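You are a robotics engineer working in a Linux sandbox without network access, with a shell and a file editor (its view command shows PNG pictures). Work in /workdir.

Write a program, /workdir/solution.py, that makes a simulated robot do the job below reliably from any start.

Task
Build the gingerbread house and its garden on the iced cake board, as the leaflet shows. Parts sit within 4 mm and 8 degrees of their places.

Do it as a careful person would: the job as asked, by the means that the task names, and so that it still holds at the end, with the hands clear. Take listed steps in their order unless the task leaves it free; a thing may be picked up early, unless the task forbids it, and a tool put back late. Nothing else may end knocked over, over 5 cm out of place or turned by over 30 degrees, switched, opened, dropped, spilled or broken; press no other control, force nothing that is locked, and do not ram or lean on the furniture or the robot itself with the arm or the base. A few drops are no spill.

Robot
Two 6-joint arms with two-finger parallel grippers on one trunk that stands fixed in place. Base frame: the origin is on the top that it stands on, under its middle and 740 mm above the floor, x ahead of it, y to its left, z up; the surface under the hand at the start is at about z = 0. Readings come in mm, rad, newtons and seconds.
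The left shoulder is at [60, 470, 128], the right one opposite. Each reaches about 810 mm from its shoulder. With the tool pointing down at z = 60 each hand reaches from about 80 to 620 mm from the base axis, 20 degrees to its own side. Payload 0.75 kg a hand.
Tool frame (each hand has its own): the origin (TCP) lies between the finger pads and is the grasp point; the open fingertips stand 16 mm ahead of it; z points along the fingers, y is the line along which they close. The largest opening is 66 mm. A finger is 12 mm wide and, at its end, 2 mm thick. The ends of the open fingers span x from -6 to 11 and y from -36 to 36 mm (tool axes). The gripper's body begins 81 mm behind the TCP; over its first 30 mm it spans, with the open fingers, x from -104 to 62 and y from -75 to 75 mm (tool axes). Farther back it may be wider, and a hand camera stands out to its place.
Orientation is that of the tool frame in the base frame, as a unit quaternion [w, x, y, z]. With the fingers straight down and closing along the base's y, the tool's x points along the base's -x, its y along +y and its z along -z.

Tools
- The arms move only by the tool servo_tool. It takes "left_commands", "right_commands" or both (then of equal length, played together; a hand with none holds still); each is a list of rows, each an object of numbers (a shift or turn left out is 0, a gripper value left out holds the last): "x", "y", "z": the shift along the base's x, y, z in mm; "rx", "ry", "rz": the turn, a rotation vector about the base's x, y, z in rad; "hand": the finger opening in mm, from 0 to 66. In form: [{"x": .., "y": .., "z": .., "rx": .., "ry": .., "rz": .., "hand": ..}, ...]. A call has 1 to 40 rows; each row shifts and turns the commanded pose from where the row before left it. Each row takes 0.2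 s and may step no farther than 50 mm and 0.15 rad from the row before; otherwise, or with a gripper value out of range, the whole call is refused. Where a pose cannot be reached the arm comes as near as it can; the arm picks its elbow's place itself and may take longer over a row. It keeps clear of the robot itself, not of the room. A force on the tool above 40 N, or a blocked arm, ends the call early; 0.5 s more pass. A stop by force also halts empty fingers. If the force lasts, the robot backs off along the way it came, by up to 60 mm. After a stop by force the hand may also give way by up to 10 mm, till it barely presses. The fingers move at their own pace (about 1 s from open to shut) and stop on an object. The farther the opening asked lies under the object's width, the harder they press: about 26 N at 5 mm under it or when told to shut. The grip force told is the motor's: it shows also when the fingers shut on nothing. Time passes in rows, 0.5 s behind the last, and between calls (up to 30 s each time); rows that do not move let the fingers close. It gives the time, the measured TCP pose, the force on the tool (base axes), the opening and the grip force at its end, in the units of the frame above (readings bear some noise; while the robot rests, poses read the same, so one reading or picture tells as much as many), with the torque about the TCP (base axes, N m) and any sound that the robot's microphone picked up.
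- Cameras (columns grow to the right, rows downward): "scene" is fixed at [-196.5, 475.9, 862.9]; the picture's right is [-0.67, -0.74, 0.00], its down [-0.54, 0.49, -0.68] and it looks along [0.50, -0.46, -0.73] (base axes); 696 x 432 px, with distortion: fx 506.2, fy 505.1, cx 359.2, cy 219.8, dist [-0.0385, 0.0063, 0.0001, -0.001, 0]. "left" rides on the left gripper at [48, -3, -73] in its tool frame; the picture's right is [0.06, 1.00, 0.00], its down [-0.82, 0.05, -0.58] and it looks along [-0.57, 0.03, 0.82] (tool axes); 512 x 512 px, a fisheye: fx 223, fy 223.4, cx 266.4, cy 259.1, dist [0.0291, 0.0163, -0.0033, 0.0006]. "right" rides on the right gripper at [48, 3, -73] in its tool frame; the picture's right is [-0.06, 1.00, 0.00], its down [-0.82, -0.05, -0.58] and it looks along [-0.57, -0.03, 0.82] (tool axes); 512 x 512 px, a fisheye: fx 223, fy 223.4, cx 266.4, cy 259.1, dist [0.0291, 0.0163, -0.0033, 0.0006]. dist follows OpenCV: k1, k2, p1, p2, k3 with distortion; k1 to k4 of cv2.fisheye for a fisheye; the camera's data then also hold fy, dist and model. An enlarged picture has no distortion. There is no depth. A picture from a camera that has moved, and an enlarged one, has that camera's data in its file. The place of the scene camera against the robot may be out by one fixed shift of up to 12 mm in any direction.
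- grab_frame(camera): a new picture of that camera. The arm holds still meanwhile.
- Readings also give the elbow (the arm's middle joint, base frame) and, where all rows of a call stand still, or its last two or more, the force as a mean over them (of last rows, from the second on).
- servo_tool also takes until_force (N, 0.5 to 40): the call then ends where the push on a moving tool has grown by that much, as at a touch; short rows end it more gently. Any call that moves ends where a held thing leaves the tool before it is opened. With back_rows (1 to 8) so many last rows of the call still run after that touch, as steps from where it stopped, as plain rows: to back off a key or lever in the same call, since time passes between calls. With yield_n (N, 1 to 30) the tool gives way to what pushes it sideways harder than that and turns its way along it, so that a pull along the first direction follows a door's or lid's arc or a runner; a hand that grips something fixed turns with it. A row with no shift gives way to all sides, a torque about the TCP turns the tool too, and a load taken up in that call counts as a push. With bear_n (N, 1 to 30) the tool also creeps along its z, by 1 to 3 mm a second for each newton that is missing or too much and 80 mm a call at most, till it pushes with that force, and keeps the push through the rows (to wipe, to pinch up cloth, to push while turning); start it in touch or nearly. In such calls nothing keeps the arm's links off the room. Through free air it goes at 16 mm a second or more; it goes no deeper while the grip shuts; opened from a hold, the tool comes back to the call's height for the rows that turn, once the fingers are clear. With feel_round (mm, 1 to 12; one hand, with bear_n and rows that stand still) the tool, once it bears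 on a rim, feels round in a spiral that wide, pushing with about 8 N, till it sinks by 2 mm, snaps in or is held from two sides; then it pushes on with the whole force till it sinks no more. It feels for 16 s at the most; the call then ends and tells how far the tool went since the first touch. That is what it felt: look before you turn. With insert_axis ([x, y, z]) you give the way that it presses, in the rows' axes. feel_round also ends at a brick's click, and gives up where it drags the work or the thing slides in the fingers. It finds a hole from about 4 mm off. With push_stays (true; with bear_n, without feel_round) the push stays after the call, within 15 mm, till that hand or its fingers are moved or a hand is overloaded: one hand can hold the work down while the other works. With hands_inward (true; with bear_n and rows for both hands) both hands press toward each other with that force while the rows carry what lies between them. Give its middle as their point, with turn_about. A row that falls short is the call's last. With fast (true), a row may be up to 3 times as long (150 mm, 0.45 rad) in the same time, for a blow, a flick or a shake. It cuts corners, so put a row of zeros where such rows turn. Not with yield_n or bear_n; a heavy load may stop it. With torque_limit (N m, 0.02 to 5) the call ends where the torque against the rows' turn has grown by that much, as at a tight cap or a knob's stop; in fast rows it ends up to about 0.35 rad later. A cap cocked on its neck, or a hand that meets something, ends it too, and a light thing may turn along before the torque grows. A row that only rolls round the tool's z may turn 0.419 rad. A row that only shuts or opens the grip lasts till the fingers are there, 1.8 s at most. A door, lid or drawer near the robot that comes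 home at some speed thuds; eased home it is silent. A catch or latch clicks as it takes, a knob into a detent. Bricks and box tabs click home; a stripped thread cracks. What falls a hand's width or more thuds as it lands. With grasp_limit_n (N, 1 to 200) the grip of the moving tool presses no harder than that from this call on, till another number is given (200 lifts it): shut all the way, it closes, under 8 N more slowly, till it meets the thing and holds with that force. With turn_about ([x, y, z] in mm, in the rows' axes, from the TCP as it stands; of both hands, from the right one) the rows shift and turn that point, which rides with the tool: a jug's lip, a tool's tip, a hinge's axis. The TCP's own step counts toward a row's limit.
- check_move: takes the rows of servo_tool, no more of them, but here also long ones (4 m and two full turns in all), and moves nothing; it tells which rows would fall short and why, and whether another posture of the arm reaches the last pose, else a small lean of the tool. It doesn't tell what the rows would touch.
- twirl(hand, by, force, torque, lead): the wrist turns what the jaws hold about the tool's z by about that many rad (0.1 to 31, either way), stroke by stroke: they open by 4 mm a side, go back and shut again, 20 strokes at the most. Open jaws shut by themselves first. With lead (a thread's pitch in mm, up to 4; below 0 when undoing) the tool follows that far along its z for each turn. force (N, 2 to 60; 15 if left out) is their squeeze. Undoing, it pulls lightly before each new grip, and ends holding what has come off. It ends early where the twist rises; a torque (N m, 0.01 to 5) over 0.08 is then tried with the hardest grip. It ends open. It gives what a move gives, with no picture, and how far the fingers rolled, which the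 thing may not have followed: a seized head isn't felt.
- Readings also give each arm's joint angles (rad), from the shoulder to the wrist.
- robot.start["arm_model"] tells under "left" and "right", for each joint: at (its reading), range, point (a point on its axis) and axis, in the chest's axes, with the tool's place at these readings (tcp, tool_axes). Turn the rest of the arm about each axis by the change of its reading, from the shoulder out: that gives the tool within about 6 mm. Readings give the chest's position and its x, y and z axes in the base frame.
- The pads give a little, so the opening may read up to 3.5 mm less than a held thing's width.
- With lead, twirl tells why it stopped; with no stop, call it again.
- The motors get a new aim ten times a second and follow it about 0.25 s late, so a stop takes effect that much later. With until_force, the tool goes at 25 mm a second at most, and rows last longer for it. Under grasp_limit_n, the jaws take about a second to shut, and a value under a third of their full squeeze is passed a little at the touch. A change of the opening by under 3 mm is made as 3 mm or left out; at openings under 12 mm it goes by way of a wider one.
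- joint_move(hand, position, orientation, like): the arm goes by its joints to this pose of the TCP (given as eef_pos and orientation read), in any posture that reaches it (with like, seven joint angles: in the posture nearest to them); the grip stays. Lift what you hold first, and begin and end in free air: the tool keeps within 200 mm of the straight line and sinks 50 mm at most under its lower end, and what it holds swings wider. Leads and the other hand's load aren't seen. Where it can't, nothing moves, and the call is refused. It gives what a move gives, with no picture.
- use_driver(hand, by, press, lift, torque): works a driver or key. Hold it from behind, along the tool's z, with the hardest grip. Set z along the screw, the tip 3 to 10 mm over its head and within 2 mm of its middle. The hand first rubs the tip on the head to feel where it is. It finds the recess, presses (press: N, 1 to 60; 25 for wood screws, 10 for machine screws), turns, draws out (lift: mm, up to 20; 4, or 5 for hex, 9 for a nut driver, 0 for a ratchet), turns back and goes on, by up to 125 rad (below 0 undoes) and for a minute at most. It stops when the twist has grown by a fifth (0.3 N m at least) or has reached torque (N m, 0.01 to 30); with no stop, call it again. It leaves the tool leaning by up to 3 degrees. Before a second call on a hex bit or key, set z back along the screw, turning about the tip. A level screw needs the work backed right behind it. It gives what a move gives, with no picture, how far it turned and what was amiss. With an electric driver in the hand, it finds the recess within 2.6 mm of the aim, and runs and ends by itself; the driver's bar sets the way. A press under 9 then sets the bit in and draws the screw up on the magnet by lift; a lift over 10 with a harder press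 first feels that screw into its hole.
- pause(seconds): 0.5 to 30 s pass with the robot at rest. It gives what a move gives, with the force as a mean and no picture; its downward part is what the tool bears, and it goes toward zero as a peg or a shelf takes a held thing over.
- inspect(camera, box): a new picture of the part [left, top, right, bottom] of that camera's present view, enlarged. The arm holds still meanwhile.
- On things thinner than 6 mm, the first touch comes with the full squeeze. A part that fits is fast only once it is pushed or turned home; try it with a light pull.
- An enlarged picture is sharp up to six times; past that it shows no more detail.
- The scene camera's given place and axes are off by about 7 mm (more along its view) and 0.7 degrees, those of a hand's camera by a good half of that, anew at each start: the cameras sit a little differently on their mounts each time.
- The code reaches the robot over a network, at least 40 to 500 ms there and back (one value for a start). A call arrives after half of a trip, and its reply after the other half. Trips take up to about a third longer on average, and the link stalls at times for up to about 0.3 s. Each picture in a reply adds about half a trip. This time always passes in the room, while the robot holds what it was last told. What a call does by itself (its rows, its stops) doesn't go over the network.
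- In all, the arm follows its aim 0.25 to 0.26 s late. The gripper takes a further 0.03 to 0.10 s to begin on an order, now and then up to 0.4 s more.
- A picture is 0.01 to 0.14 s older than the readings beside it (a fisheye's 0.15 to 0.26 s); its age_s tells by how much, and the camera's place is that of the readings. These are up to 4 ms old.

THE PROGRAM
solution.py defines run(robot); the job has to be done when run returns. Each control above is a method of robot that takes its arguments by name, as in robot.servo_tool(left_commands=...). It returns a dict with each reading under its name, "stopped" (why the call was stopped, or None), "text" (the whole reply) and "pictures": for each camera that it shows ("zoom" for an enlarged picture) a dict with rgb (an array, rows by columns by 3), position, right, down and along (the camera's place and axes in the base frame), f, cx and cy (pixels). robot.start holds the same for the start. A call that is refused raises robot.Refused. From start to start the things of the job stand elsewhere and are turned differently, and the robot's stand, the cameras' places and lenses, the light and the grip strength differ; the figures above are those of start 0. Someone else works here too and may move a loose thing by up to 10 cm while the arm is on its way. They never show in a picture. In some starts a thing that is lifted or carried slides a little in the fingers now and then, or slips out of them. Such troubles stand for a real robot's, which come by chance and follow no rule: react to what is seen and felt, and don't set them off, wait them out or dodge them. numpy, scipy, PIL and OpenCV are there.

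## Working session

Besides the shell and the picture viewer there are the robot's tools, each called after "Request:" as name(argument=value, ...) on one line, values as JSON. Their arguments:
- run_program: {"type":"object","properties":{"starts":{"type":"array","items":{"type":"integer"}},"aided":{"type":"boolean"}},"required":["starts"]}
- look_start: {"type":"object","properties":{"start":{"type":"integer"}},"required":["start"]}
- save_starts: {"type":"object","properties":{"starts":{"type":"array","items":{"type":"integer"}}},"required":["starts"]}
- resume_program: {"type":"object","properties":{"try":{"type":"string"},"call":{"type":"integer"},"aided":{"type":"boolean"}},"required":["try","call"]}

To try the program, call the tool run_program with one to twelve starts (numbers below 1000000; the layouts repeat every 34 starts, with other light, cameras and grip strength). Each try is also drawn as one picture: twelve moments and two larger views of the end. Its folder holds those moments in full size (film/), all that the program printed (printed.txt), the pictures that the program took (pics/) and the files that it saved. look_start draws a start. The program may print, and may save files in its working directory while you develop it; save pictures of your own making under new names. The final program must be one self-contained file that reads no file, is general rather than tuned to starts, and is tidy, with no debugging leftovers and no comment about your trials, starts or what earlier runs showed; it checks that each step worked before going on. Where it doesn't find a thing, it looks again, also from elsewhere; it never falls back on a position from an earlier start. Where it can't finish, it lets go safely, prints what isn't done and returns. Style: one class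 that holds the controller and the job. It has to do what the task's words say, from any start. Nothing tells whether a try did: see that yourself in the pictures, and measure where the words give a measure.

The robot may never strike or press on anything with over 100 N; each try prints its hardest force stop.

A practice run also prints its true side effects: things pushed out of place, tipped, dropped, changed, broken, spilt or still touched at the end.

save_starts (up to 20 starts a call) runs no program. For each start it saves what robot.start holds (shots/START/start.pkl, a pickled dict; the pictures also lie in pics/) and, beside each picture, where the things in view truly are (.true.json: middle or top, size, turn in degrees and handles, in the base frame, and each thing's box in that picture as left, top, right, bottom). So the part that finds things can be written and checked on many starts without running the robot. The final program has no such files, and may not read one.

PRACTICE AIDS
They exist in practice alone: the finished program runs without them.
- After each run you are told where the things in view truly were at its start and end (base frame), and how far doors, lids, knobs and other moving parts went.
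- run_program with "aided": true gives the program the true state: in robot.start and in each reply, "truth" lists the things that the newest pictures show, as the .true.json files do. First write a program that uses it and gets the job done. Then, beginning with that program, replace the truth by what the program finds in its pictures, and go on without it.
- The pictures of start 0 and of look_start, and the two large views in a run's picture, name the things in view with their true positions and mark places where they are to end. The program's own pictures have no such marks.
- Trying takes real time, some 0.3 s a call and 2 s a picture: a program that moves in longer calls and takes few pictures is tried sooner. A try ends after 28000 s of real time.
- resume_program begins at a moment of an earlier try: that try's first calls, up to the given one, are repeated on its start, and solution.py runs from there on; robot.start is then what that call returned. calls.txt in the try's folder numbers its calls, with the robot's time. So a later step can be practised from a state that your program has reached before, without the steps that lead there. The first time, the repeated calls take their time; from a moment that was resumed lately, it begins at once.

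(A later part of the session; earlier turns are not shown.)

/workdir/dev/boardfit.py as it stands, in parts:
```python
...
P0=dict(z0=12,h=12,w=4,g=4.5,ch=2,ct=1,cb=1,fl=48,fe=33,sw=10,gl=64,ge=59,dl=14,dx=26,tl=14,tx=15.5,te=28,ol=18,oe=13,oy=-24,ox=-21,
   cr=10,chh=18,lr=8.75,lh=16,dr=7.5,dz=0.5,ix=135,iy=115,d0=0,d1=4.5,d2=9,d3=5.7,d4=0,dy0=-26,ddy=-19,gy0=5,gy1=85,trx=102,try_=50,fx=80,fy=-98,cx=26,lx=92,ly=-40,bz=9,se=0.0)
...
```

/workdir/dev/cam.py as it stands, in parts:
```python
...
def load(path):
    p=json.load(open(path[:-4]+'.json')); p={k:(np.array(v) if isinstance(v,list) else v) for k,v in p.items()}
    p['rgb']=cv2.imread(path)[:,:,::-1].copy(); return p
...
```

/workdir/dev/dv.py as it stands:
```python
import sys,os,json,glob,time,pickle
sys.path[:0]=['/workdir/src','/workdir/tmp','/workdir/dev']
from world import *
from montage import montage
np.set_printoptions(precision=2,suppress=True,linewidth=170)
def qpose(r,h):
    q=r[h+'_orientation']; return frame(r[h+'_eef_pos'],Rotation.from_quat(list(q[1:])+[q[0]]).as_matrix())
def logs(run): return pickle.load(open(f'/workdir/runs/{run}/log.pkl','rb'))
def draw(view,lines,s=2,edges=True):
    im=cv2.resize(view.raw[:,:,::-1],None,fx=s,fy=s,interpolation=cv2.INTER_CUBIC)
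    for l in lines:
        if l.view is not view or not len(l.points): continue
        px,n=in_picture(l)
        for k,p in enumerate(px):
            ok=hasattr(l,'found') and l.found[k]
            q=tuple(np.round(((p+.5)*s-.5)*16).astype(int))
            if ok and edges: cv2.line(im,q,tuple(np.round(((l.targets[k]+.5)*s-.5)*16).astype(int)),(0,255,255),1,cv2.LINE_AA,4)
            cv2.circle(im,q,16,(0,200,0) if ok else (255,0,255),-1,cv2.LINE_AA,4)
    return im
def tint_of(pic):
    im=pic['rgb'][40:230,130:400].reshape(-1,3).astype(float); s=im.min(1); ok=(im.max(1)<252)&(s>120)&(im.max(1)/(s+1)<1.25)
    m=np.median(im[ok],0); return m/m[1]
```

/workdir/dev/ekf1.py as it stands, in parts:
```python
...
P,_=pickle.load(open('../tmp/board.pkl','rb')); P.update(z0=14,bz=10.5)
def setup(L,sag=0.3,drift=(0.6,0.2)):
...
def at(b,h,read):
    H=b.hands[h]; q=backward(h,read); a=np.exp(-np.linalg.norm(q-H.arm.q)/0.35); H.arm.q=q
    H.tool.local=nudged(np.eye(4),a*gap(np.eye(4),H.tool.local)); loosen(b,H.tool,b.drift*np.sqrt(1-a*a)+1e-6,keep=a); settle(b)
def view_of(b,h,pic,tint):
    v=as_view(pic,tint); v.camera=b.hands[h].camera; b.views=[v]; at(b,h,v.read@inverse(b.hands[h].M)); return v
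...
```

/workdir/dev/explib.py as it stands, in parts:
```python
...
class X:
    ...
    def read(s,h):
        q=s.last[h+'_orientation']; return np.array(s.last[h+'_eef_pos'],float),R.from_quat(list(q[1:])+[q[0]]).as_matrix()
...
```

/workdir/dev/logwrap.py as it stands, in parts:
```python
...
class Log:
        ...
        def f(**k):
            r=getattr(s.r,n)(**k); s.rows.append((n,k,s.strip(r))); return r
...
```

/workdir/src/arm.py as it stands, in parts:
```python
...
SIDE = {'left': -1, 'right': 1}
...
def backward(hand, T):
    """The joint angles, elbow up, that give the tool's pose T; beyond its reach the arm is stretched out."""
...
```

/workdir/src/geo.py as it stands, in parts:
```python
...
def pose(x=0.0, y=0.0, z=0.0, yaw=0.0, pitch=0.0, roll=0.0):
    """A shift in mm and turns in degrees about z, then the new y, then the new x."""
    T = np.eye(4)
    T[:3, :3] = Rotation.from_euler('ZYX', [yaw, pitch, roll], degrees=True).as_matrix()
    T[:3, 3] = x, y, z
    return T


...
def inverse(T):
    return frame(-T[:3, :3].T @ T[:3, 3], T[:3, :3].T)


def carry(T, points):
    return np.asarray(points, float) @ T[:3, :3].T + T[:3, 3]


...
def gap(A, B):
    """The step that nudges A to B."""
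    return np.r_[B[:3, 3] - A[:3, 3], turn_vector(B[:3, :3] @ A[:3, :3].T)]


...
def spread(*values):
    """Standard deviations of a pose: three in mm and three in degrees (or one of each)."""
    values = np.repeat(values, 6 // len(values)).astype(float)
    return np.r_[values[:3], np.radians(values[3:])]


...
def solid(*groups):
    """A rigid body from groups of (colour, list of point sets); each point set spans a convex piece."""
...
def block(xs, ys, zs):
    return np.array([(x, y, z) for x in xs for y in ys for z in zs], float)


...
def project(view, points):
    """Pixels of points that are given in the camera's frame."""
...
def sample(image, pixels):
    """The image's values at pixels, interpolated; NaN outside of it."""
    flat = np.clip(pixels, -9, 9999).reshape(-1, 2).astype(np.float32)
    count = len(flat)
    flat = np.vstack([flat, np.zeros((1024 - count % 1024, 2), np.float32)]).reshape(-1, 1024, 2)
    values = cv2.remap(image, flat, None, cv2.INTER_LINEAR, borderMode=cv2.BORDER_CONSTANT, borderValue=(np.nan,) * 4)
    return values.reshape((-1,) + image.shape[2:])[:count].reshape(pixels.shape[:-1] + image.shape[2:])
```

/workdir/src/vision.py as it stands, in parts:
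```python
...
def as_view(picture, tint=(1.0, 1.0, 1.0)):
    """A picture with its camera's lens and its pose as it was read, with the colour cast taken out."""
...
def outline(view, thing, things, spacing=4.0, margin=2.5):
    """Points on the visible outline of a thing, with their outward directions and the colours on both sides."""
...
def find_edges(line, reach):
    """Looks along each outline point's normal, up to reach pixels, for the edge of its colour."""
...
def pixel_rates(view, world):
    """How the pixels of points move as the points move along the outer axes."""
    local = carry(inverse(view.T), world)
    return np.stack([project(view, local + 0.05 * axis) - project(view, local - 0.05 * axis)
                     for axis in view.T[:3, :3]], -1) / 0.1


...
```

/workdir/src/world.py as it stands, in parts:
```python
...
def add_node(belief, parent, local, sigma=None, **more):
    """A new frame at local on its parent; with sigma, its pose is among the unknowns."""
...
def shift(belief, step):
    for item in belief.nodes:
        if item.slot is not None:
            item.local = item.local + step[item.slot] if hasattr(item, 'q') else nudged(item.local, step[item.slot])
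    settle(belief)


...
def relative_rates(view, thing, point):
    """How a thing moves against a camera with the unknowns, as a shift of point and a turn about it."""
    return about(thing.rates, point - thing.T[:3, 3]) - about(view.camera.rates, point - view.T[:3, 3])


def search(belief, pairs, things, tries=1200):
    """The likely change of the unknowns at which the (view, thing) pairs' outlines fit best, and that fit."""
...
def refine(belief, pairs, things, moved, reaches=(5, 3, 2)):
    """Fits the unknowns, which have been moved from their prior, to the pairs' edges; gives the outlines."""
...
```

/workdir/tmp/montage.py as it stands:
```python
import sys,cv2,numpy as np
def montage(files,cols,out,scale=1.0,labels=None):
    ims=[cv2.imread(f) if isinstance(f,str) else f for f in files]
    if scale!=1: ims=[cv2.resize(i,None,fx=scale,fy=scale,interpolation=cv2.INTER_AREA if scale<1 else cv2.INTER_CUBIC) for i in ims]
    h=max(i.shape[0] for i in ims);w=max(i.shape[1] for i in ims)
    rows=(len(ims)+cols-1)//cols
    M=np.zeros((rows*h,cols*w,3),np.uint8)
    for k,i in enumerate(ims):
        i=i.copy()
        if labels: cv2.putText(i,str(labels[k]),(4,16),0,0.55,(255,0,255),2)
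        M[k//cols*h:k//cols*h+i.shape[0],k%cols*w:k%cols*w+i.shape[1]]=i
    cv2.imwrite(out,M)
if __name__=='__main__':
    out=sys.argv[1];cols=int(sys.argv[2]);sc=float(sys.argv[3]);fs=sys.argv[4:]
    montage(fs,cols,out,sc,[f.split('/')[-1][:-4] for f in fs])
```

```bash
cd /workdir/dev; python ekf1.py 008_start3; python ekf1.py 006_start2 | grep -v '^r '
```

```text
l 6 q0.74 544 418 mad 0.30 inno [ 4.5 -0.1 -0.1] [-0.7 -0.2  1.5] 0.19s
l 9 q0.74 607 488 mad 0.28 inno [-2.8 -4.3 -1. ] [-0.1  0.5  0. ] 0.11s
l 12 q0.92 547 473 mad 0.26 inno [-1.4 -1.  -0.1] [-0.1 -0.3  0.4] 0.10s
l 15 q0.88 499 424 mad 0.24 inno [-0.4  0.7 -0.2] [-0.   0.2  0.2] 0.09s
l 18 q0.87 582 527 mad 0.28 inno [ 0.2  0.  -0. ] [-0.1  0.2  0.2] 0.10s
l 21 q0.77 499 417 mad 0.29 inno [-0.1  0.2  0.2] [ 0.  0. -0.] 0.10s
r 25 q0.75 544 439 mad 0.34 inno [ 7.5  4.5 -3.5] [ 0.9 -1.5 -1.4] 0.15s
r 28 q0.78 616 495 mad 0.29 inno [-1.8  0.2  0.6] [ 0.1 -0.2  0.1] 0.11s
r 31 q0.89 594 515 mad 0.24 inno [-0.8  0.5 -0.5] [ 0.1 -0.  -0. ] 0.10s
r 34 q0.86 551 472 mad 0.29 inno [ 0.7  0.5 -0. ] [-0.2  0.1  0.2] 0.10s
r 37 q0.84 644 579 mad 0.27 inno [-1.2  1.2  2.1] [0.  0.3 0.1] 0.10s
r 40 q0.69 564 400 mad 0.31 inno [-0.6  0.3  0.1] [-0.1 -0.1 -0. ] 0.10s
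left [-0.5  -0.15  0.15  0.72 -0.77  2.04 -0.   -0.16 -0.25 -0.05] [-1.11  4.67  1.37 -0.1  -0.22 -0.07]
right [ 0.39  0.36 -0.38 -0.89 -1.67  1.93 -0.02 -0.   -0.08 -0.29] [-2.08 -1.45  2.7   0.03  0.1   0.04]
[307.36   8.23   0.6 ] -86.1164824249538
l 75 q0.78 601 536 mad 0.28 inno [-2.  -4.3  8.1] [-0.9 -1.2  1.4] 0.19s
l 78 q0.71 607 540 mad 0.28 inno [-0.3  0.2  0.1] [ 0.   0.  -0.6] 0.09s
l 81 q0.78 608 539 mad 0.32 inno [ 0.4  0.4 -0.1] [-0.   0.   0.1] 0.09s
l 84 q0.74 613 523 mad 0.48 inno [-10.7  -6.9   0.1] [ 0.   0.1 -3.2] 0.09s
l 87 q0.71 611 515 mad 0.40 inno [-0.3  0.7  0.1] [ 0.2 -0.  -1.2] 0.09s
l 91 q0.71 556 493 mad 0.31 inno [-10.9  -8.2  -1.3] [ 0.1 -0.1  0.5] 0.10s
l 93 q0.76 576 494 mad 0.48 inno [ 1.7 -0.2 -1. ] [-0.1 -0.2  0.4] 0.09s
l 95 q0.63 598 398 mad 0.21 inno [-0.7 -9.9  4.4] [-0.3  0.7  0.1] 0.10s
l 97 q0.71 629 462 mad 0.21 inno [ 1.4 -0.2 -0. ] [-0.2  0.1 -0.3] 0.10s
l 99 q0.62 562 412 mad 0.30 inno [3.5 1.8 3.7] [-0.7 -0.1  0.9] 0.09s
l 101 q0.79 434 398 mad 0.25 inno [-0.3 -2.1 -1.4] [ 0.1 -0.4  0.6] 0.08s
l 103 q0.82 287 241 mad 0.21 inno [ 0.2 -1.3 -1.2] [-0.1 -0.1  0.2] 0.08s
l 105 q0.87 302 260 mad 0.18 inno [ 0.6  0.5 -1.8] [ 0.2 -0.  -0. ] 0.07s
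l 107 q0.58 417 221 mad 0.35 inno [ 0.1 -0.1 -0.3] [ 0.2  0.  -0. ] 0.09s
109 bad 0.32876524182909633
l 111 q0.56 464 261 mad 0.21 inno [ 0.6 -0.4  0. ] [-0.1  0.1 -0.1] 0.09s
l 113 q0.86 344 299 mad 0.25 inno [1.6 0.2 1.3] [-0.6  0.   0. ] 0.08s
l 115 q0.76 361 309 mad 0.61 inno [-1.1  0.1  0.6] [ 0.   0.1 -0.1] 0.08s
l 117 q0.84 482 441 mad 0.27 inno [-0.5  0.2 -0.3] [-0.   0.1  0.2] 0.09s
l 119 q0.83 158 142 mad 0.30 inno [-0.3 -1.7 -2. ] [-0.1  0.1 -0. ] 0.06s
l 121 q0.83 208 171 mad 0.53 inno [-0.2 -0.9 -1.4] [-0.1 -0.2 -0.1] 0.07s
l 123 q0.89 168 136 mad 0.31 inno [-0.5 -0.4 -1.4] [-0. -0.  0.] 0.06s
l 125 q0.92 300 284 mad 0.22 inno [-0.1  0.4  0.6] [-0.1  0.  -0. ] 0.08s
l 127 q0.55 186 99 mad 0.27 inno [ 0.1 -0.3  1.3] [-0.2  0.   0.1] 0.07s
l 129 q0.64 439 337 mad 0.46 inno [ 1.4 -1.9 -0. ] [-0.3  0.2  0.1] 0.09s
l 131 q0.73 513 425 mad 0.21 inno [ 0.7 -0.7  0.3] [-0.2  0.1 -0. ] 0.09s
133 bad 0.44532383185229263
left [ 0.4  -0.67  0.7   0.25 -1.72  2.1  -0.04  0.51  0.37 -0.65] [ 2.76  2.23 -3.77 -0.01 -0.24 -0.35]
right [-0.95 -0.41 -0.06  1.47  1.41  0.12  0.05  0.21  0.19 -0.03] [-1.79 -4.22 -0.65  0.19  0.19  0.04]
[263.44  13.28   0.72] 84.82371558172586
```

```bash
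cd /workdir/dev; cat > t.py <<'EOF'
from dv import *
L=logs('006_start2')
for i in range(74,96):
    n,k,r=L[i]
    if n=='servo_tool': print(i,r['left_eef_pos'],r['left_orientation'],r['left_joint angles'],[x for x in r['text'].split('\n') if not x.startswith(('left_','right_','chest a','clock'))])
    if n=='grab_frame': p=r['pictures']['left']; print(i,p['position'],p['along'],p['right'],p.get('age_s'))
montage([L[i][2]['pictures']['left']['rgb'][:,:,::-1] for i in (81,84,87)],3,'../tmp/a.png')
EOF
python t.py | cut -c1-330
```

```text
74 [395.0, 56.0, 160.2] [-0.06, -0.642, 0.761, 0.071] [0.846, 0.955, 0.0, 0.264, 0.134, 2.065, 2.304] ["left joints allow a turn about the tool's z of: [5.236, -0.698]", 'chest position: [0.2, -0.1, 128.0]', 'hardest press of base, trunk or arm so far: 157 N', 'stops so far: 1']
75 [403.4   5.5 231.5] [-0.09  0.6  -0.8 ] [-0.98  0.11  0.18] 0.176
77 [394.5, 54.9, 157.5] [-0.063, -0.642, 0.761, 0.073] [0.846, 0.962, 0.0, 0.262, 0.138, 2.065, 2.306] ["left joints allow a turn about the tool's z of: [5.236, -0.698]", 'chest position: [0.2, -0.1, 128.0]', 'hardest press of base, trunk or arm so far: 157 N', 'stops so far: 1']
78 [403.6   4.6 229. ] [-0.09  0.6  -0.8 ] [-0.98  0.11  0.19] 0.179
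80 [394.6, 55.1, 158.4] [-0.061, -0.642, 0.761, 0.072] [0.848, 0.963, 0.0, 0.255, 0.134, 2.068, 2.304] ["left joints allow a turn about the tool's z of: [5.236, -0.698]", 'chest position: [0.2, -0.1, 128.0]', 'hardest press of base, trunk or arm so far: 157 N', 'stops so far: 1']
81 [403.3   4.6 229.7] [-0.09  0.6  -0.8 ] [-0.98  0.11  0.19] 0.197
83 [393.9, 54.5, 158.1] [-0.062, -0.641, 0.761, 0.073] [0.848, 0.974, 0.0, 0.236, 0.14, 2.079, 2.306] ["left joints allow a turn about the tool's z of: [5.236, -0.698]", 'chest position: [0.2, -0.1, 128.0]', 'hardest press of base, trunk or arm so far: 157 N', 'stops so far: 1']
84 [402.9   4.  229.5] [-0.09  0.6  -0.8 ] [-0.98  0.11  0.19] 0.191
86 [394.1, 54.7, 157.9] [-0.062, -0.641, 0.761, 0.073] [0.848, 0.974, 0.0, 0.234, 0.138, 2.08, 2.306] ["left joints allow a turn about the tool's z of: [5.236, -0.698]", 'chest position: [0.2, -0.1, 128.0]', 'hardest press of base, trunk or arm so far: 157 N', 'stops so far: 1']
87 [403.    4.1 229.1] [-0.09  0.6  -0.8 ] [-0.98  0.11  0.19] 0.185
89 [393.9, 54.6, 138.6] [-0.062, -0.643, 0.758, 0.091] [0.848, 0.983, 0.0, 0.29, 0.136, 2.051, 2.306] ["left joints allow a turn about the tool's z of: [5.236, -0.698]", 'chest position: [0.2, -0.1, 128.0]', 'hardest press of base, trunk or arm so far: 157 N', 'stops so far: 1']
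90 [391.9, 52.6, 137.0] [-0.06, -0.621, 0.776, 0.09] [0.857, 0.976, 0.0, 0.307, 0.127, 2.04, 2.251] ['left hand out of reach, approached as far as the arm can: row 1 (row 1: the arm is stretched; short by 6.0 mm and 0.052 rad)', "left joints allow a turn about the tool's z of: [5.236, -0.698]", 'chest position: [0.2, -0.1, 128.0
91 [399.6   0.2 207.1] [-0.07  0.62 -0.78] [-0.96  0.15  0.21] 0.165
92 [404.5, 67.4, 168.2] [-0.064, -0.689, 0.718, 0.072] [0.813, 0.949, 0.0, 0.244, 0.15, 2.086, 2.407] ['left hand out of reach, approached as far as the arm can: row 2 (row 2: the arm is stretched; short by 10.0 mm and 0.07 rad)', "left joints allow a turn about the tool's z of: [5.411, -0.524]", 'chest position: [0.2, -0.1, 128
93 [419.7  18.6 241.6] [-0.16  0.58 -0.79] [-0.98 -0.02  0.19] 0.19
94 [405.4, 92.2, 83.3] [0.074, 0.873, -0.479, -0.061] [0.763, 0.66, 0.0, 1.075, 0.175, 1.489, 2.878] ["left joints allow a turn about the tool's z of: [5.934, -0.175]", 'chest position: [0.2, -0.1, 128.0]', 'hardest press of base, trunk or arm so far: 157 N', 'stops so far: 1']
95 [446.9  58.  152.9] [-0.48  0.41 -0.78] [-0.79 -0.58  0.18] 0.165
```

View /workdir/tmp/a.png

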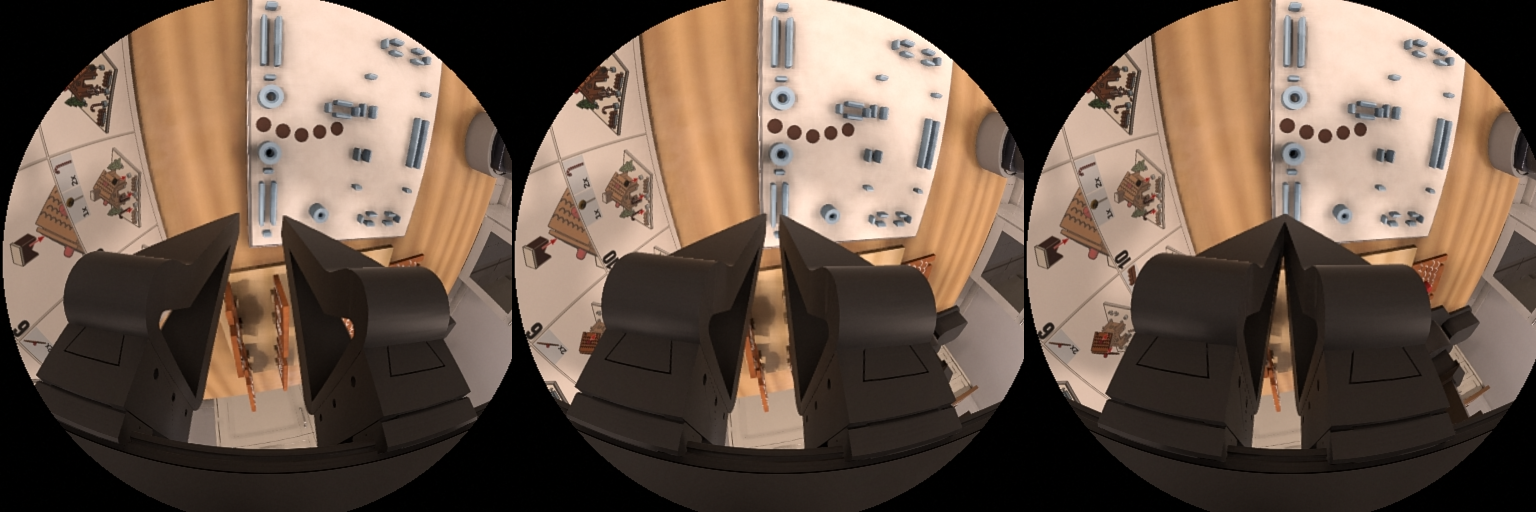

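```bash
cd /workdir/dev; cat >> dv.py <<'EOF'
def rectified(v,T,xs,zs,s=4,grid=10,gain=1.0):
    """picture of plane y=0 of frame T; x right, z up"""
    X,Z=np.meshgrid(np.arange(xs[0]*s,xs[1]*s)/s+.5/s,(np.arange(zs[0]*s,zs[1]*s)/s+.5/s)[::-1])
    im=np.nan_to_num(sample(v.raw.astype(np.float32),project(v,carry(inverse(v.T)@T,np.stack([X,0*X,Z],-1)))))
    im=np.ascontiguousarray((255*(im/255)**(1/gain)).clip(0,255).astype(np.uint8)[:,:,::-1]); o=im.copy()
    for x in range(-(-xs[0]//grid)*grid,xs[1],grid):
        u=int((x-xs[0])*s); cv2.line(o,(u,0),(u,im.shape[0]),(255,255,0) if x else (0,255,255),1)
        if x%(2*grid)==0: cv2.putText(im,str(x),(u+1,10),0,.35,(0,0,255),1); cv2.putText(o,str(x),(u+1,10),0,.35,(0,0,255),1)
    for z in range(-(-zs[0]//grid)*grid,zs[1],grid):
        u=int((zs[1]-z)*s); cv2.line(o,(0,u),(im.shape[1],u),(255,255,0) if z else (0,255,255),1)
        if z%(2*grid)==0: cv2.putText(im,str(z),(0,u-2),0,.35,(0,0,255),1); cv2.putText(o,str(z),(0,u-2),0,.35,(0,0,255),1)
    return cv2.addWeighted(im,.7,o,.3,0)
EOF
cat >> ekf1.py <<'EOF'
def calibrated(run,sel,zoom=False):
    L=logs(run); b=setup(L); b.tint={}; b.L=L
    todo=[(i,k['camera'],r['pictures'][k['camera']]) for i,(n,k,r) in enumerate(L) if n=='grab_frame' and k['camera']!='scene' and sel(i)]
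    todo.sort(key=lambda t:t[1]!='right')
    for i,h,pic in todo:
        if h not in b.tint: b.tint[h]=tint_of(pic)
        if backward(h,as_view(pic).read@inverse(b.hands[h].M))[2]<np.radians(27): continue
        v=view_of(b,h,pic,b.tint[h]); x,qy=search(b,[(v,b.board)],[b.board])
        if qy>0.6: shift(b,x); refine(b,[(v,b.board)],[b.board],x)
    return b
EOF
cat > t.py <<'EOF'
from ekf1 import *
b=calibrated('008_start3',lambda i:i<43); L=b.L; ims=[]
for i,T in ((46,pose(0,0,0)),(58,pose(0,0,0)),(52,pose(0,0,0,90)),(64,pose(0,0,0,90))):
    at(b,'left',qpose(L[i-2][2],'left')); v=view_of(b,'right',L[i][2]['pictures']['zoom'],b.tint['right'])
    Tl=b.hands['left'].tool.T; c=carry(inverse(Tl),v.T[:3,3]); print(c,L[i-2][2]['left_width'])
    if i in(46,58): T=pose(0,np.sign(c[1])*35,0)
    ims.append(rectified(v,Tl@T,(-110,90),(-150,30),3.5,gain=1.8))
cv2.imwrite('../tmp/a.png',np.vstack([np.hstack(ims[:2]),np.hstack(ims[2:])]))
EOF
sed -i 's/np.arange(xs\[0\]\*s,xs\[1\]\*s)/np.arange(int(xs[0]*s),int(xs[1]*s))/' dv.py; python t.py
```

```text
[  11.95 -237.33  -73.5 ] 66.0
[-12.14 234.36 -72.84] 66.0
[-234.27  -13.55  -72.82] 66.0
[-234.5   -11.    -72.65] 20.5
```

View /workdir/tmp/a.png

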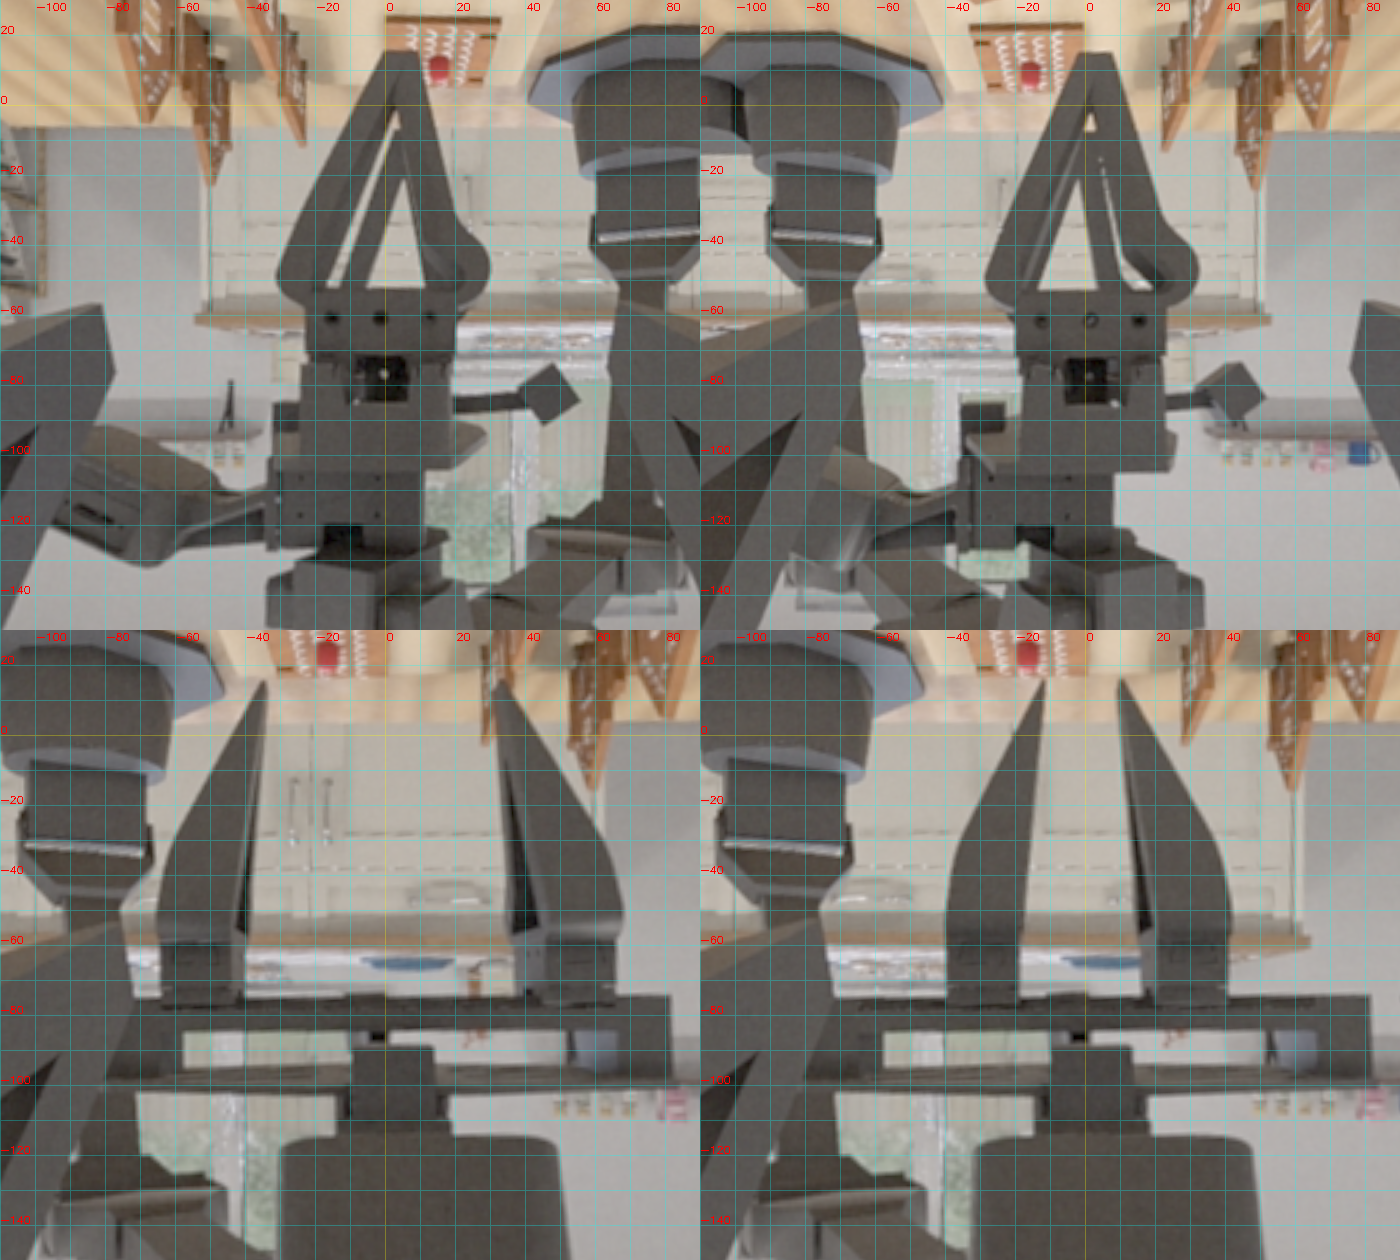

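```bash
cd /workdir/dev; cat >> dv.py <<'EOF'
def shapefit(make,P,names,b,pairs,scene,reaches=(6,4,3,2,2,2),prior=2.0,verbose=True):
    """things have .kind; make(P)->{kind:body}; scene(view)->things"""
    n=len(b.P); m=len(names); x=np.zeros(n); Pi=np.linalg.inv(b.P); P0=dict(P)
    for reach in reaches:
        base=make(P); alts=[make({**P,k:P[k]+0.02}) for k in names]; maps={}
        for it in b.nodes:
            if getattr(it,'kind',None) in base: it.body=base[it.kind]
        for kind,B in base.items():
            offs=np.cumsum([0]+[len(c) for c in B.clouds])
            idx=[np.array([offs[o]+np.argmin(np.linalg.norm(B.clouds[o]-e[k],axis=1)) for e,o in zip(B.edges,B.owners)]) for k in (0,1)]
            maps[kind]=(B,idx,np.stack([(a[kind].corners-B.corners)/0.02 for a in alts],-1))
        lines=[find_edges(outline(v,t,scene(v),spacing=3),reach) for v,t in pairs]; scale=reach/4
        H=np.zeros((n+m,n+m)); g=np.zeros(n+m); H[:n,:n]=Pi; g[:n]=-Pi@x; H[n:,n:]=np.eye(m)/prior**2; g[n:]=-np.array([P[k]-P0[k] for k in names])/prior**2; res={}
        for l in lines:
            if not l.found.any(): continue
            v=l.view; N=l.normals[l.found]; pts=l.points[l.found]; W=carry(l.thing.T,pts); loc=carry(inverse(v.T),W)
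            miss=((l.targets[l.found]-project(v,loc))*N).sum(1); pull=np.einsum('nk,nkj->nj',N,pixel_rates(v,W))
            J=np.zeros((len(miss),n+m)); J[:,:n]=np.c_[pull,np.cross(W-l.thing.T[:3,3],pull)]@relative_rates(v,l.thing,l.thing.T[:3,3])
            kind=getattr(l.thing,'kind',None)
            if kind in maps:
                B,(ia,ib),D=maps[kind]; a,c=B.edges[:,0],B.edges[:,1]
                t=(((pts[:,None]-a)*(c-a)).sum(-1)/((c-a)**2).sum(-1)).clip(0,1); e=np.linalg.norm(a+t[...,None]*(c-a)-pts[:,None],axis=-1).argmin(1); t=t[np.arange(len(e)),e][:,None,None]
                J[:,n:]=np.einsum('nj,njm->nm',pull@l.thing.T[:3,:3],(1-t)*D[ia[e]]+t*D[ib[e]])
            res.setdefault(kind,[]).append((miss*np.linalg.norm(loc,axis=1)/v.f,len(l.found)))
            noise=0.6**2+(0.25*v.f/np.linalg.norm(loc,axis=1))**2; w=1/(1+miss**2/(scale**2+noise/3))**2/(noise+scale**2)
            H+=J.T@(J*w[:,None]); g+=J.T@(w*miss)
        st=np.linalg.solve(H,g); shift(b,st[:n]); x+=st[:n]; P={**P,**{k:P[k]+st[n+i] for i,k in enumerate(names)}}
    sd=np.sqrt(np.diag(np.linalg.inv(H)))[n:]
    if verbose:
        print({k:'%.2f/%.2f'%(np.median(np.abs(np.concatenate([r[0] for r in v]))),sum(len(r[0]) for r in v)/sum(r[1] for r in v)) for k,v in res.items()})
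        print(' '.join('%s=%.2f(%.1f)'%(k,P[k],s) for k,s in zip(names,sd)))
    return P,lines
EOF
cat > fingerfit.py <<'EOF'
from ekf1 import *
F0=dict(xa=-2,xb=6.5,t=1.5,xc=-22,xd=20.5,i=2.5,o=22,e=0,z=16)
def make(p):
    p=Record(**p); tip=np.r_[block((p.xa,p.xb),(p.e,p.e+p.t),[p.z]),block((p.xc,p.xd),(p.i,p.o),[-30])]
    rest=np.r_[block((p.xc,p.xd+1),(p.i,p.o),[-29]),block((-30,31),(3,27),(-41,-54)),block((-21,21),(4,26),[-75])]
    return {s:solid((BLACK,[tip*[1,s,1]]),(OTHER,[rest*[1,s,1]])) for s in (1,-1)}
B=Record(P=np.zeros((0,0)),nodes=[],views=[]); pairs=[]; cams=[]
for run in ('006_start17','006_start2','006_start19','008_start3'):
    b=calibrated(run,(lambda i:i>72) if run<'007' else (lambda i:i<43)); L=b.L
    for h in SIDE:
        H=b.hands[h]; sd=np.sqrt(np.diag(b.P)[H.camera.slot]); print(run,h,gap(H.M,H.camera.local)*[1,1,1,57,57,57],sd*[1,1,1,57,57,57],H.M[:3,3])
        c=add_node(B,None,H.camera.local.copy(),spread(1,1)); B.P[c.slot,c.slot]=b.P[H.camera.slot,H.camera.slot]+np.diag(spread(.3,.05)**2); cams.append((c,H))
        idx=[i for i,(n,k,r) in enumerate(L) if n=='inspect' and k['camera']==h and (k['box']==[156,150,376,370] or k['box']==[156,100,376,320])]
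        if run>'007': idx=idx[:2]
        for i in idx:
            w=L[i-2][2][h+'_width']
            if w<15: continue
            v=as_view(L[i][2]['pictures']['zoom'],b.tint[h]); v.camera=c; B.views.append(v)
            v.things=[add_node(B,None,pose(0,s*w/2),kind=s,body=make(F0)[s]) for s in (1,-1)]; pairs+=[(v,t) for t in v.things]
F,lines=shapefit(make,F0,list(F0),B,pairs,lambda v:v.things,reaches=(20,14,10,6,4,3,2,2),prior=3)
for c,H in cams: print(gap(H.camera.local,c.local)*[1,1,1,57,57,57])
montage([draw(v,lines,1) for v in B.views[:3]+B.views[-8::3]],3,'../tmp/a.png')
EOF
python fingerfit.py
```

```text
006_start17 left [-3.24  4.36  0.22  0.26 -0.26 -0.05] [0.43 0.4  1.48 0.08 0.1  0.3 ] [ 47.09  -2.06 -73.34]
006_start17 right [-1.07  2.53  5.9   0.29 -0.31  0.01] [0.21 0.3  0.78 0.05 0.05 0.29] [ 47.68   3.45 -73.43]
006_start2 left [ 2.78  2.73 -4.27  0.02 -0.22 -0.06] [0.37 0.42 1.13 0.09 0.11 0.3 ] [ 47.14  -3.32 -73.46]
006_start2 right [-2.27 -3.78 -0.72  0.34  0.21  0.03] [0.51 0.48 1.24 0.12 0.11 0.3 ] [ 47.38   2.9  -73.54]
006_start19 left [-2.54 -0.31  3.96 -0.04  0.5   0.03] [0.44 0.43 1.27 0.08 0.1  0.3 ] [ 46.63  -2.77 -73.17]
006_start19 right [-4.17 -0.75  0.37  0.07 -0.07  0.02] [0.22 0.3  0.87 0.06 0.06 0.3 ] [ 47.74   2.71 -73.53]
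008_start3 left [-1.12  4.67  1.44 -0.09 -0.22 -0.07] [0.35 0.41 1.5  0.09 0.1  0.3 ] [ 46.99  -3.16 -73.46]
008_start3 right [-2.08 -1.42  2.64  0.04  0.1   0.04] [0.34 0.4  1.53 0.09 0.1  0.3 ] [ 47.19   3.06 -73.44]
{1: '0.02/0.75', -1: '0.02/0.80'}
xa=-1.79(0.2) xb=8.18(0.2) t=1.67(0.1) xc=-18.28(0.2) xd=17.04(0.3) i=4.52(0.1) o=21.61(0.7) e=-0.09(0.0) z=15.00(0.4)
[ 0.01 -1.03  1.68 -0.11 -0.08 -0.01]
[-0.22 -0.25 -0.15  0.05 -0.03  0.46]
[-0.42  0.16 -1.18 -0.14  0.05 -0.  ]
[ 0.79 -0.28 -0.73  0.04 -0.03  0.2 ]
[ 0.51 -0.75  1.38 -0.12 -0.04 -0.05]
[-0.25 -0.27 -0.32  0.11 -0.   -0.16]
[ 0.35 -0.25 -0.11 -0.06  0.03 -0.38]
[-0.18 -0.3   2.    0.05  0.06  0.27]
```

View /workdir/tmp/a.png

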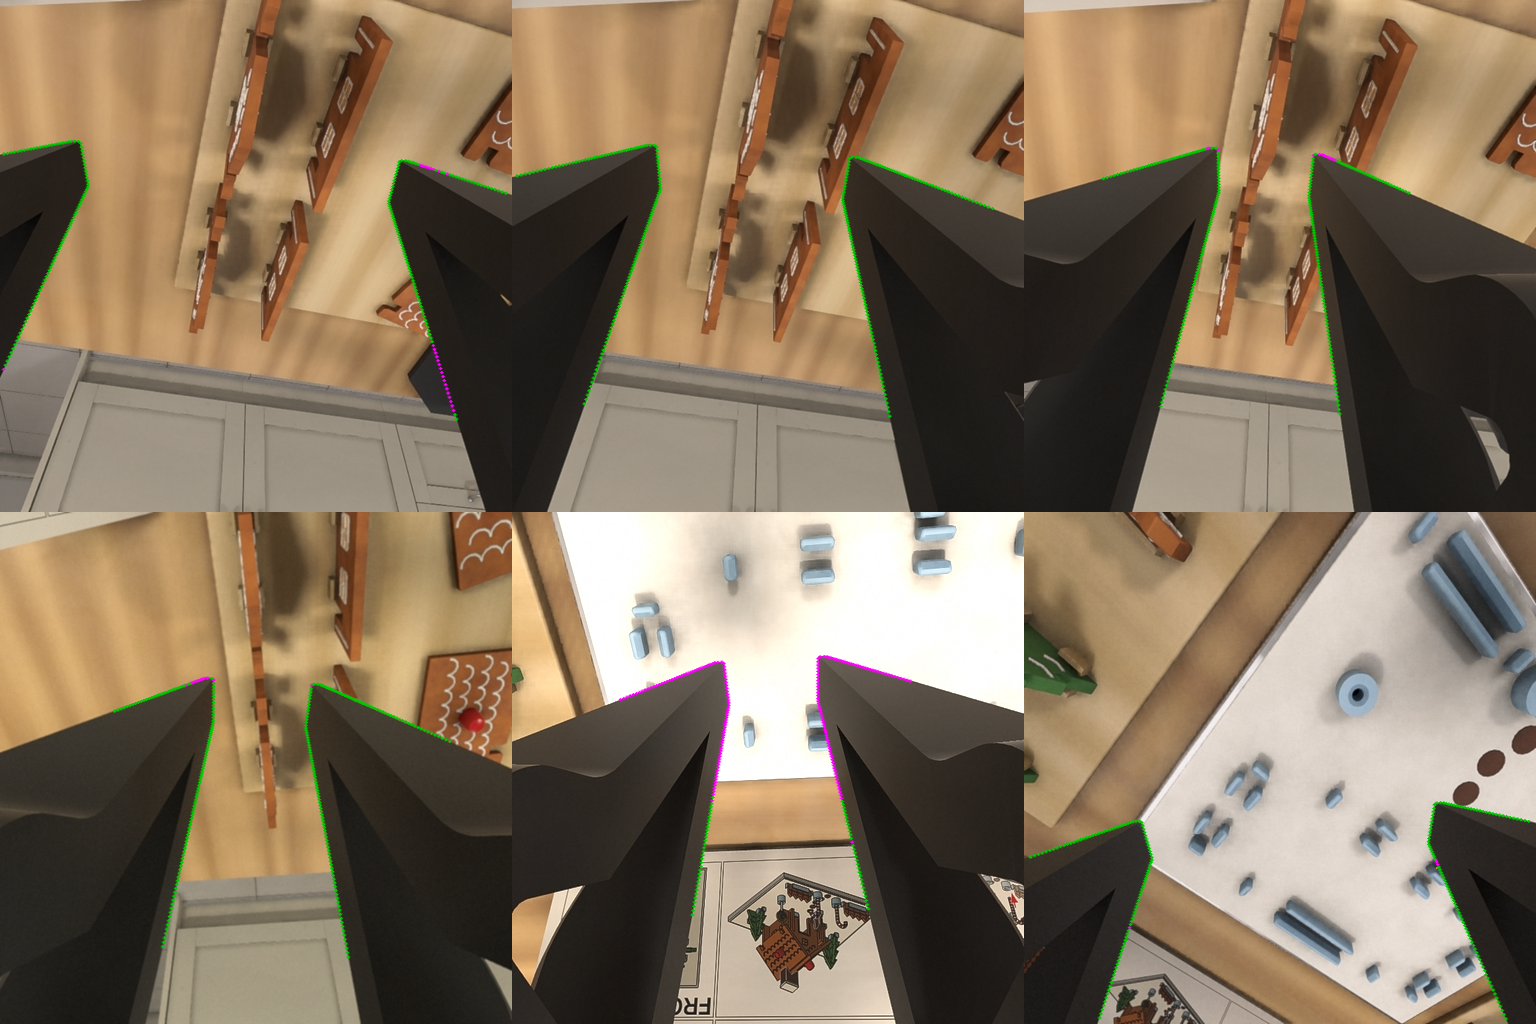

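```bash
cd /workdir/dev
cat > t.py <<'EOF'
from ekf1 import *
b=calibrated('006_start19',lambda i:i>72); L=b.L; pickle.dump(b,open('../tmp/b19.pkl','wb'))
for i in range(36,66):
    if L[i][0]=='grab_frame': print(i,L[i][2]['pictures']['right']['position'])
ims=[L[i][2]['pictures']['zoom']['rgb'][:,:,::-1] for i in (38,39,40,41,51,53)]
montage(ims,3,'../tmp/a.png')
EOF
python t.py
```

```text
37 [ 175.1 -347.3  241.1]
43 [ 255.2 -223.6  246.4]
49 [ 303.  -494.8  247.1]
55 [ 348.3 -347.8  276.8]
61 [ 412.5 -210.3  246.6]
```

View /workdir/tmp/a.png

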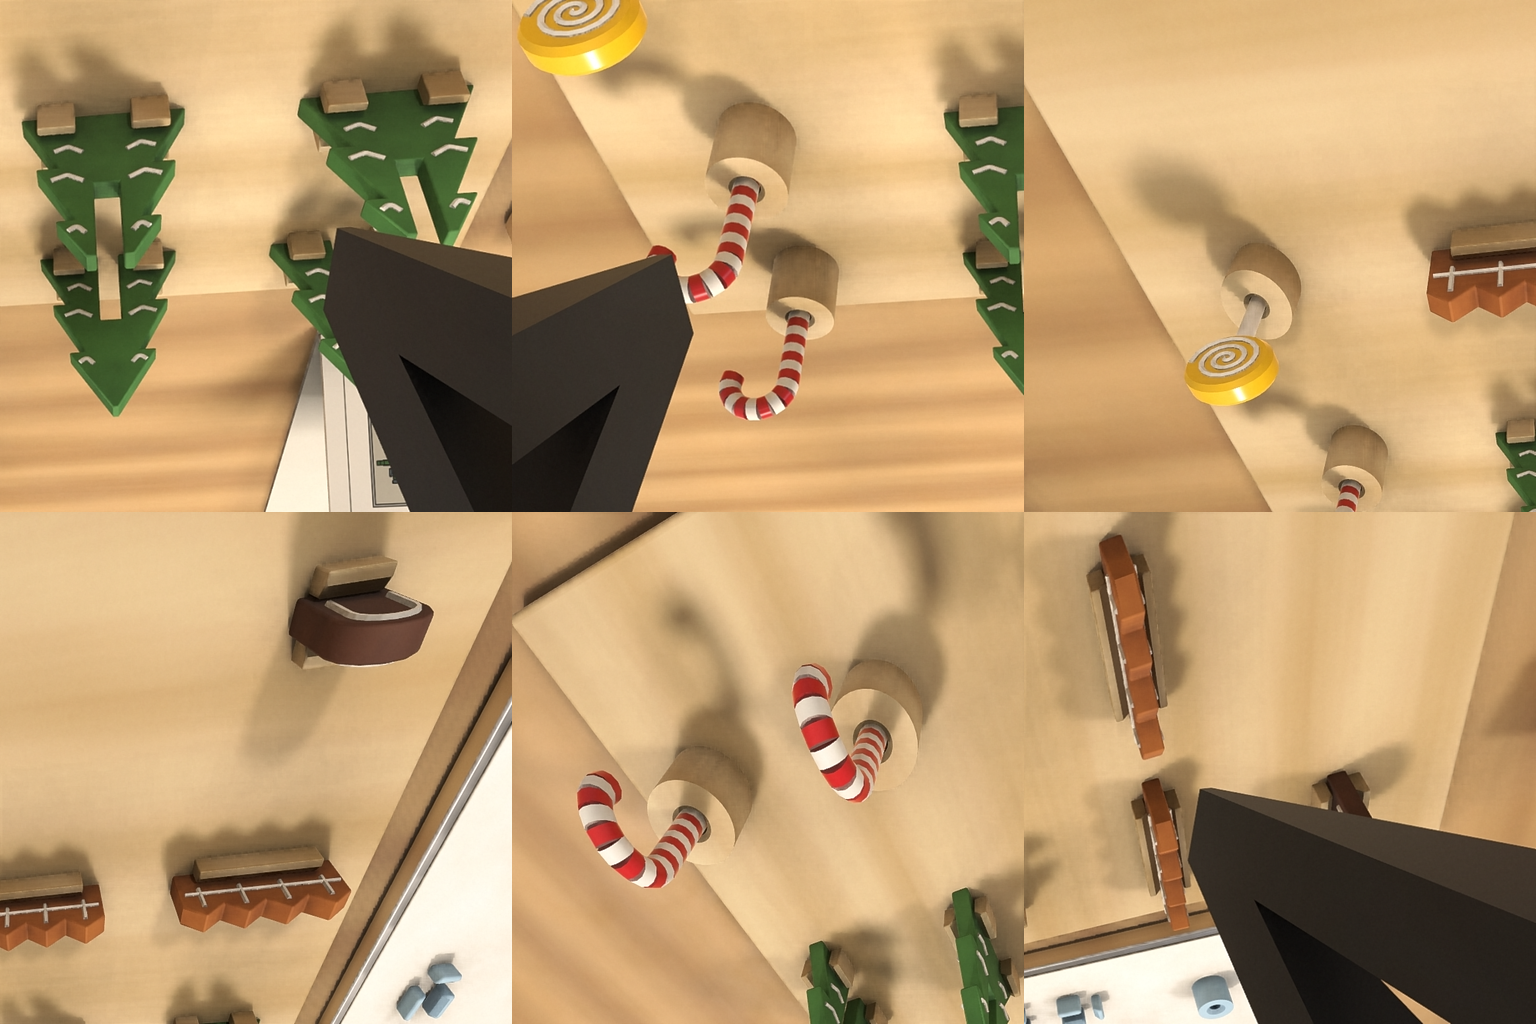

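```bash
cd /workdir/dev; cat > t.py <<'EOF'
from ekf1 import *
b=pickle.load(open('../tmp/b19.pkl','rb')); L=b.L; tr=L[0][2]['truth']
def get(name,k=0):
    t=[x for x in tr if x['name']==name][k]; return pose(*t['centre'][:2],10,t['yaw'])
def vw(i,h): return view_of(b,h,L[i][2]['pictures']['zoom'],b.tint[h])
print([(i,L[i][0][:2]) for i in range(3,35)])
r1=[rectified(vw(5,'left'),get('doorway gable')@pose(0,-3.5),(-70,70),(-5,115),4),rectified(vw(6,'left'),get('window gable')@pose(0,-3.5),(-70,70),(-5,115),4),rectified(vw(6,'left'),get('gingerbread wall',1)@pose(0,-3.5),(-70,70),(-5,115),4)]
r2=[rectified(vw(38,'right'),get(n,k)@pose(0,-3.5),(-35,35),(-5,75),6) for n,k in (('split-top tree biscuit',1),('pointed tree biscuit',1))]+[rectified(vw(41,'right'),get(n,k)@pose(0,-3.5),(-35,35),(-5,75),6) for n,k in (('gingerbread fence',0),('chocolate door biscuit',0))]
cv2.imwrite('../tmp/a.png',np.vstack([np.hstack(r1),np.hstack(r2)]))
EOF
python t.py
```

```text
[(3, 'se'), (4, 'gr'), (5, 'in'), (6, 'in'), (7, 'se'), (8, 'gr'), (9, 'in'), (10, 'in'), (11, 'se'), (12, 'gr'), (13, 'in'), (14, 'in'), (15, 'se'), (16, 'gr'), (17, 'in'), (18, 'in'), (19, 'se'), (20, 'gr'), (21, 'in'), (22, 'in'), (23, 'se'), (24, 'gr'), (25, 'in'), (26, 'se'), (27, 'gr'), (28, 'in'), (29, 'se'), (30, 'gr'), (31, 'in'), (32, 'se'), (33, 'gr'), (34, 'in')]
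```

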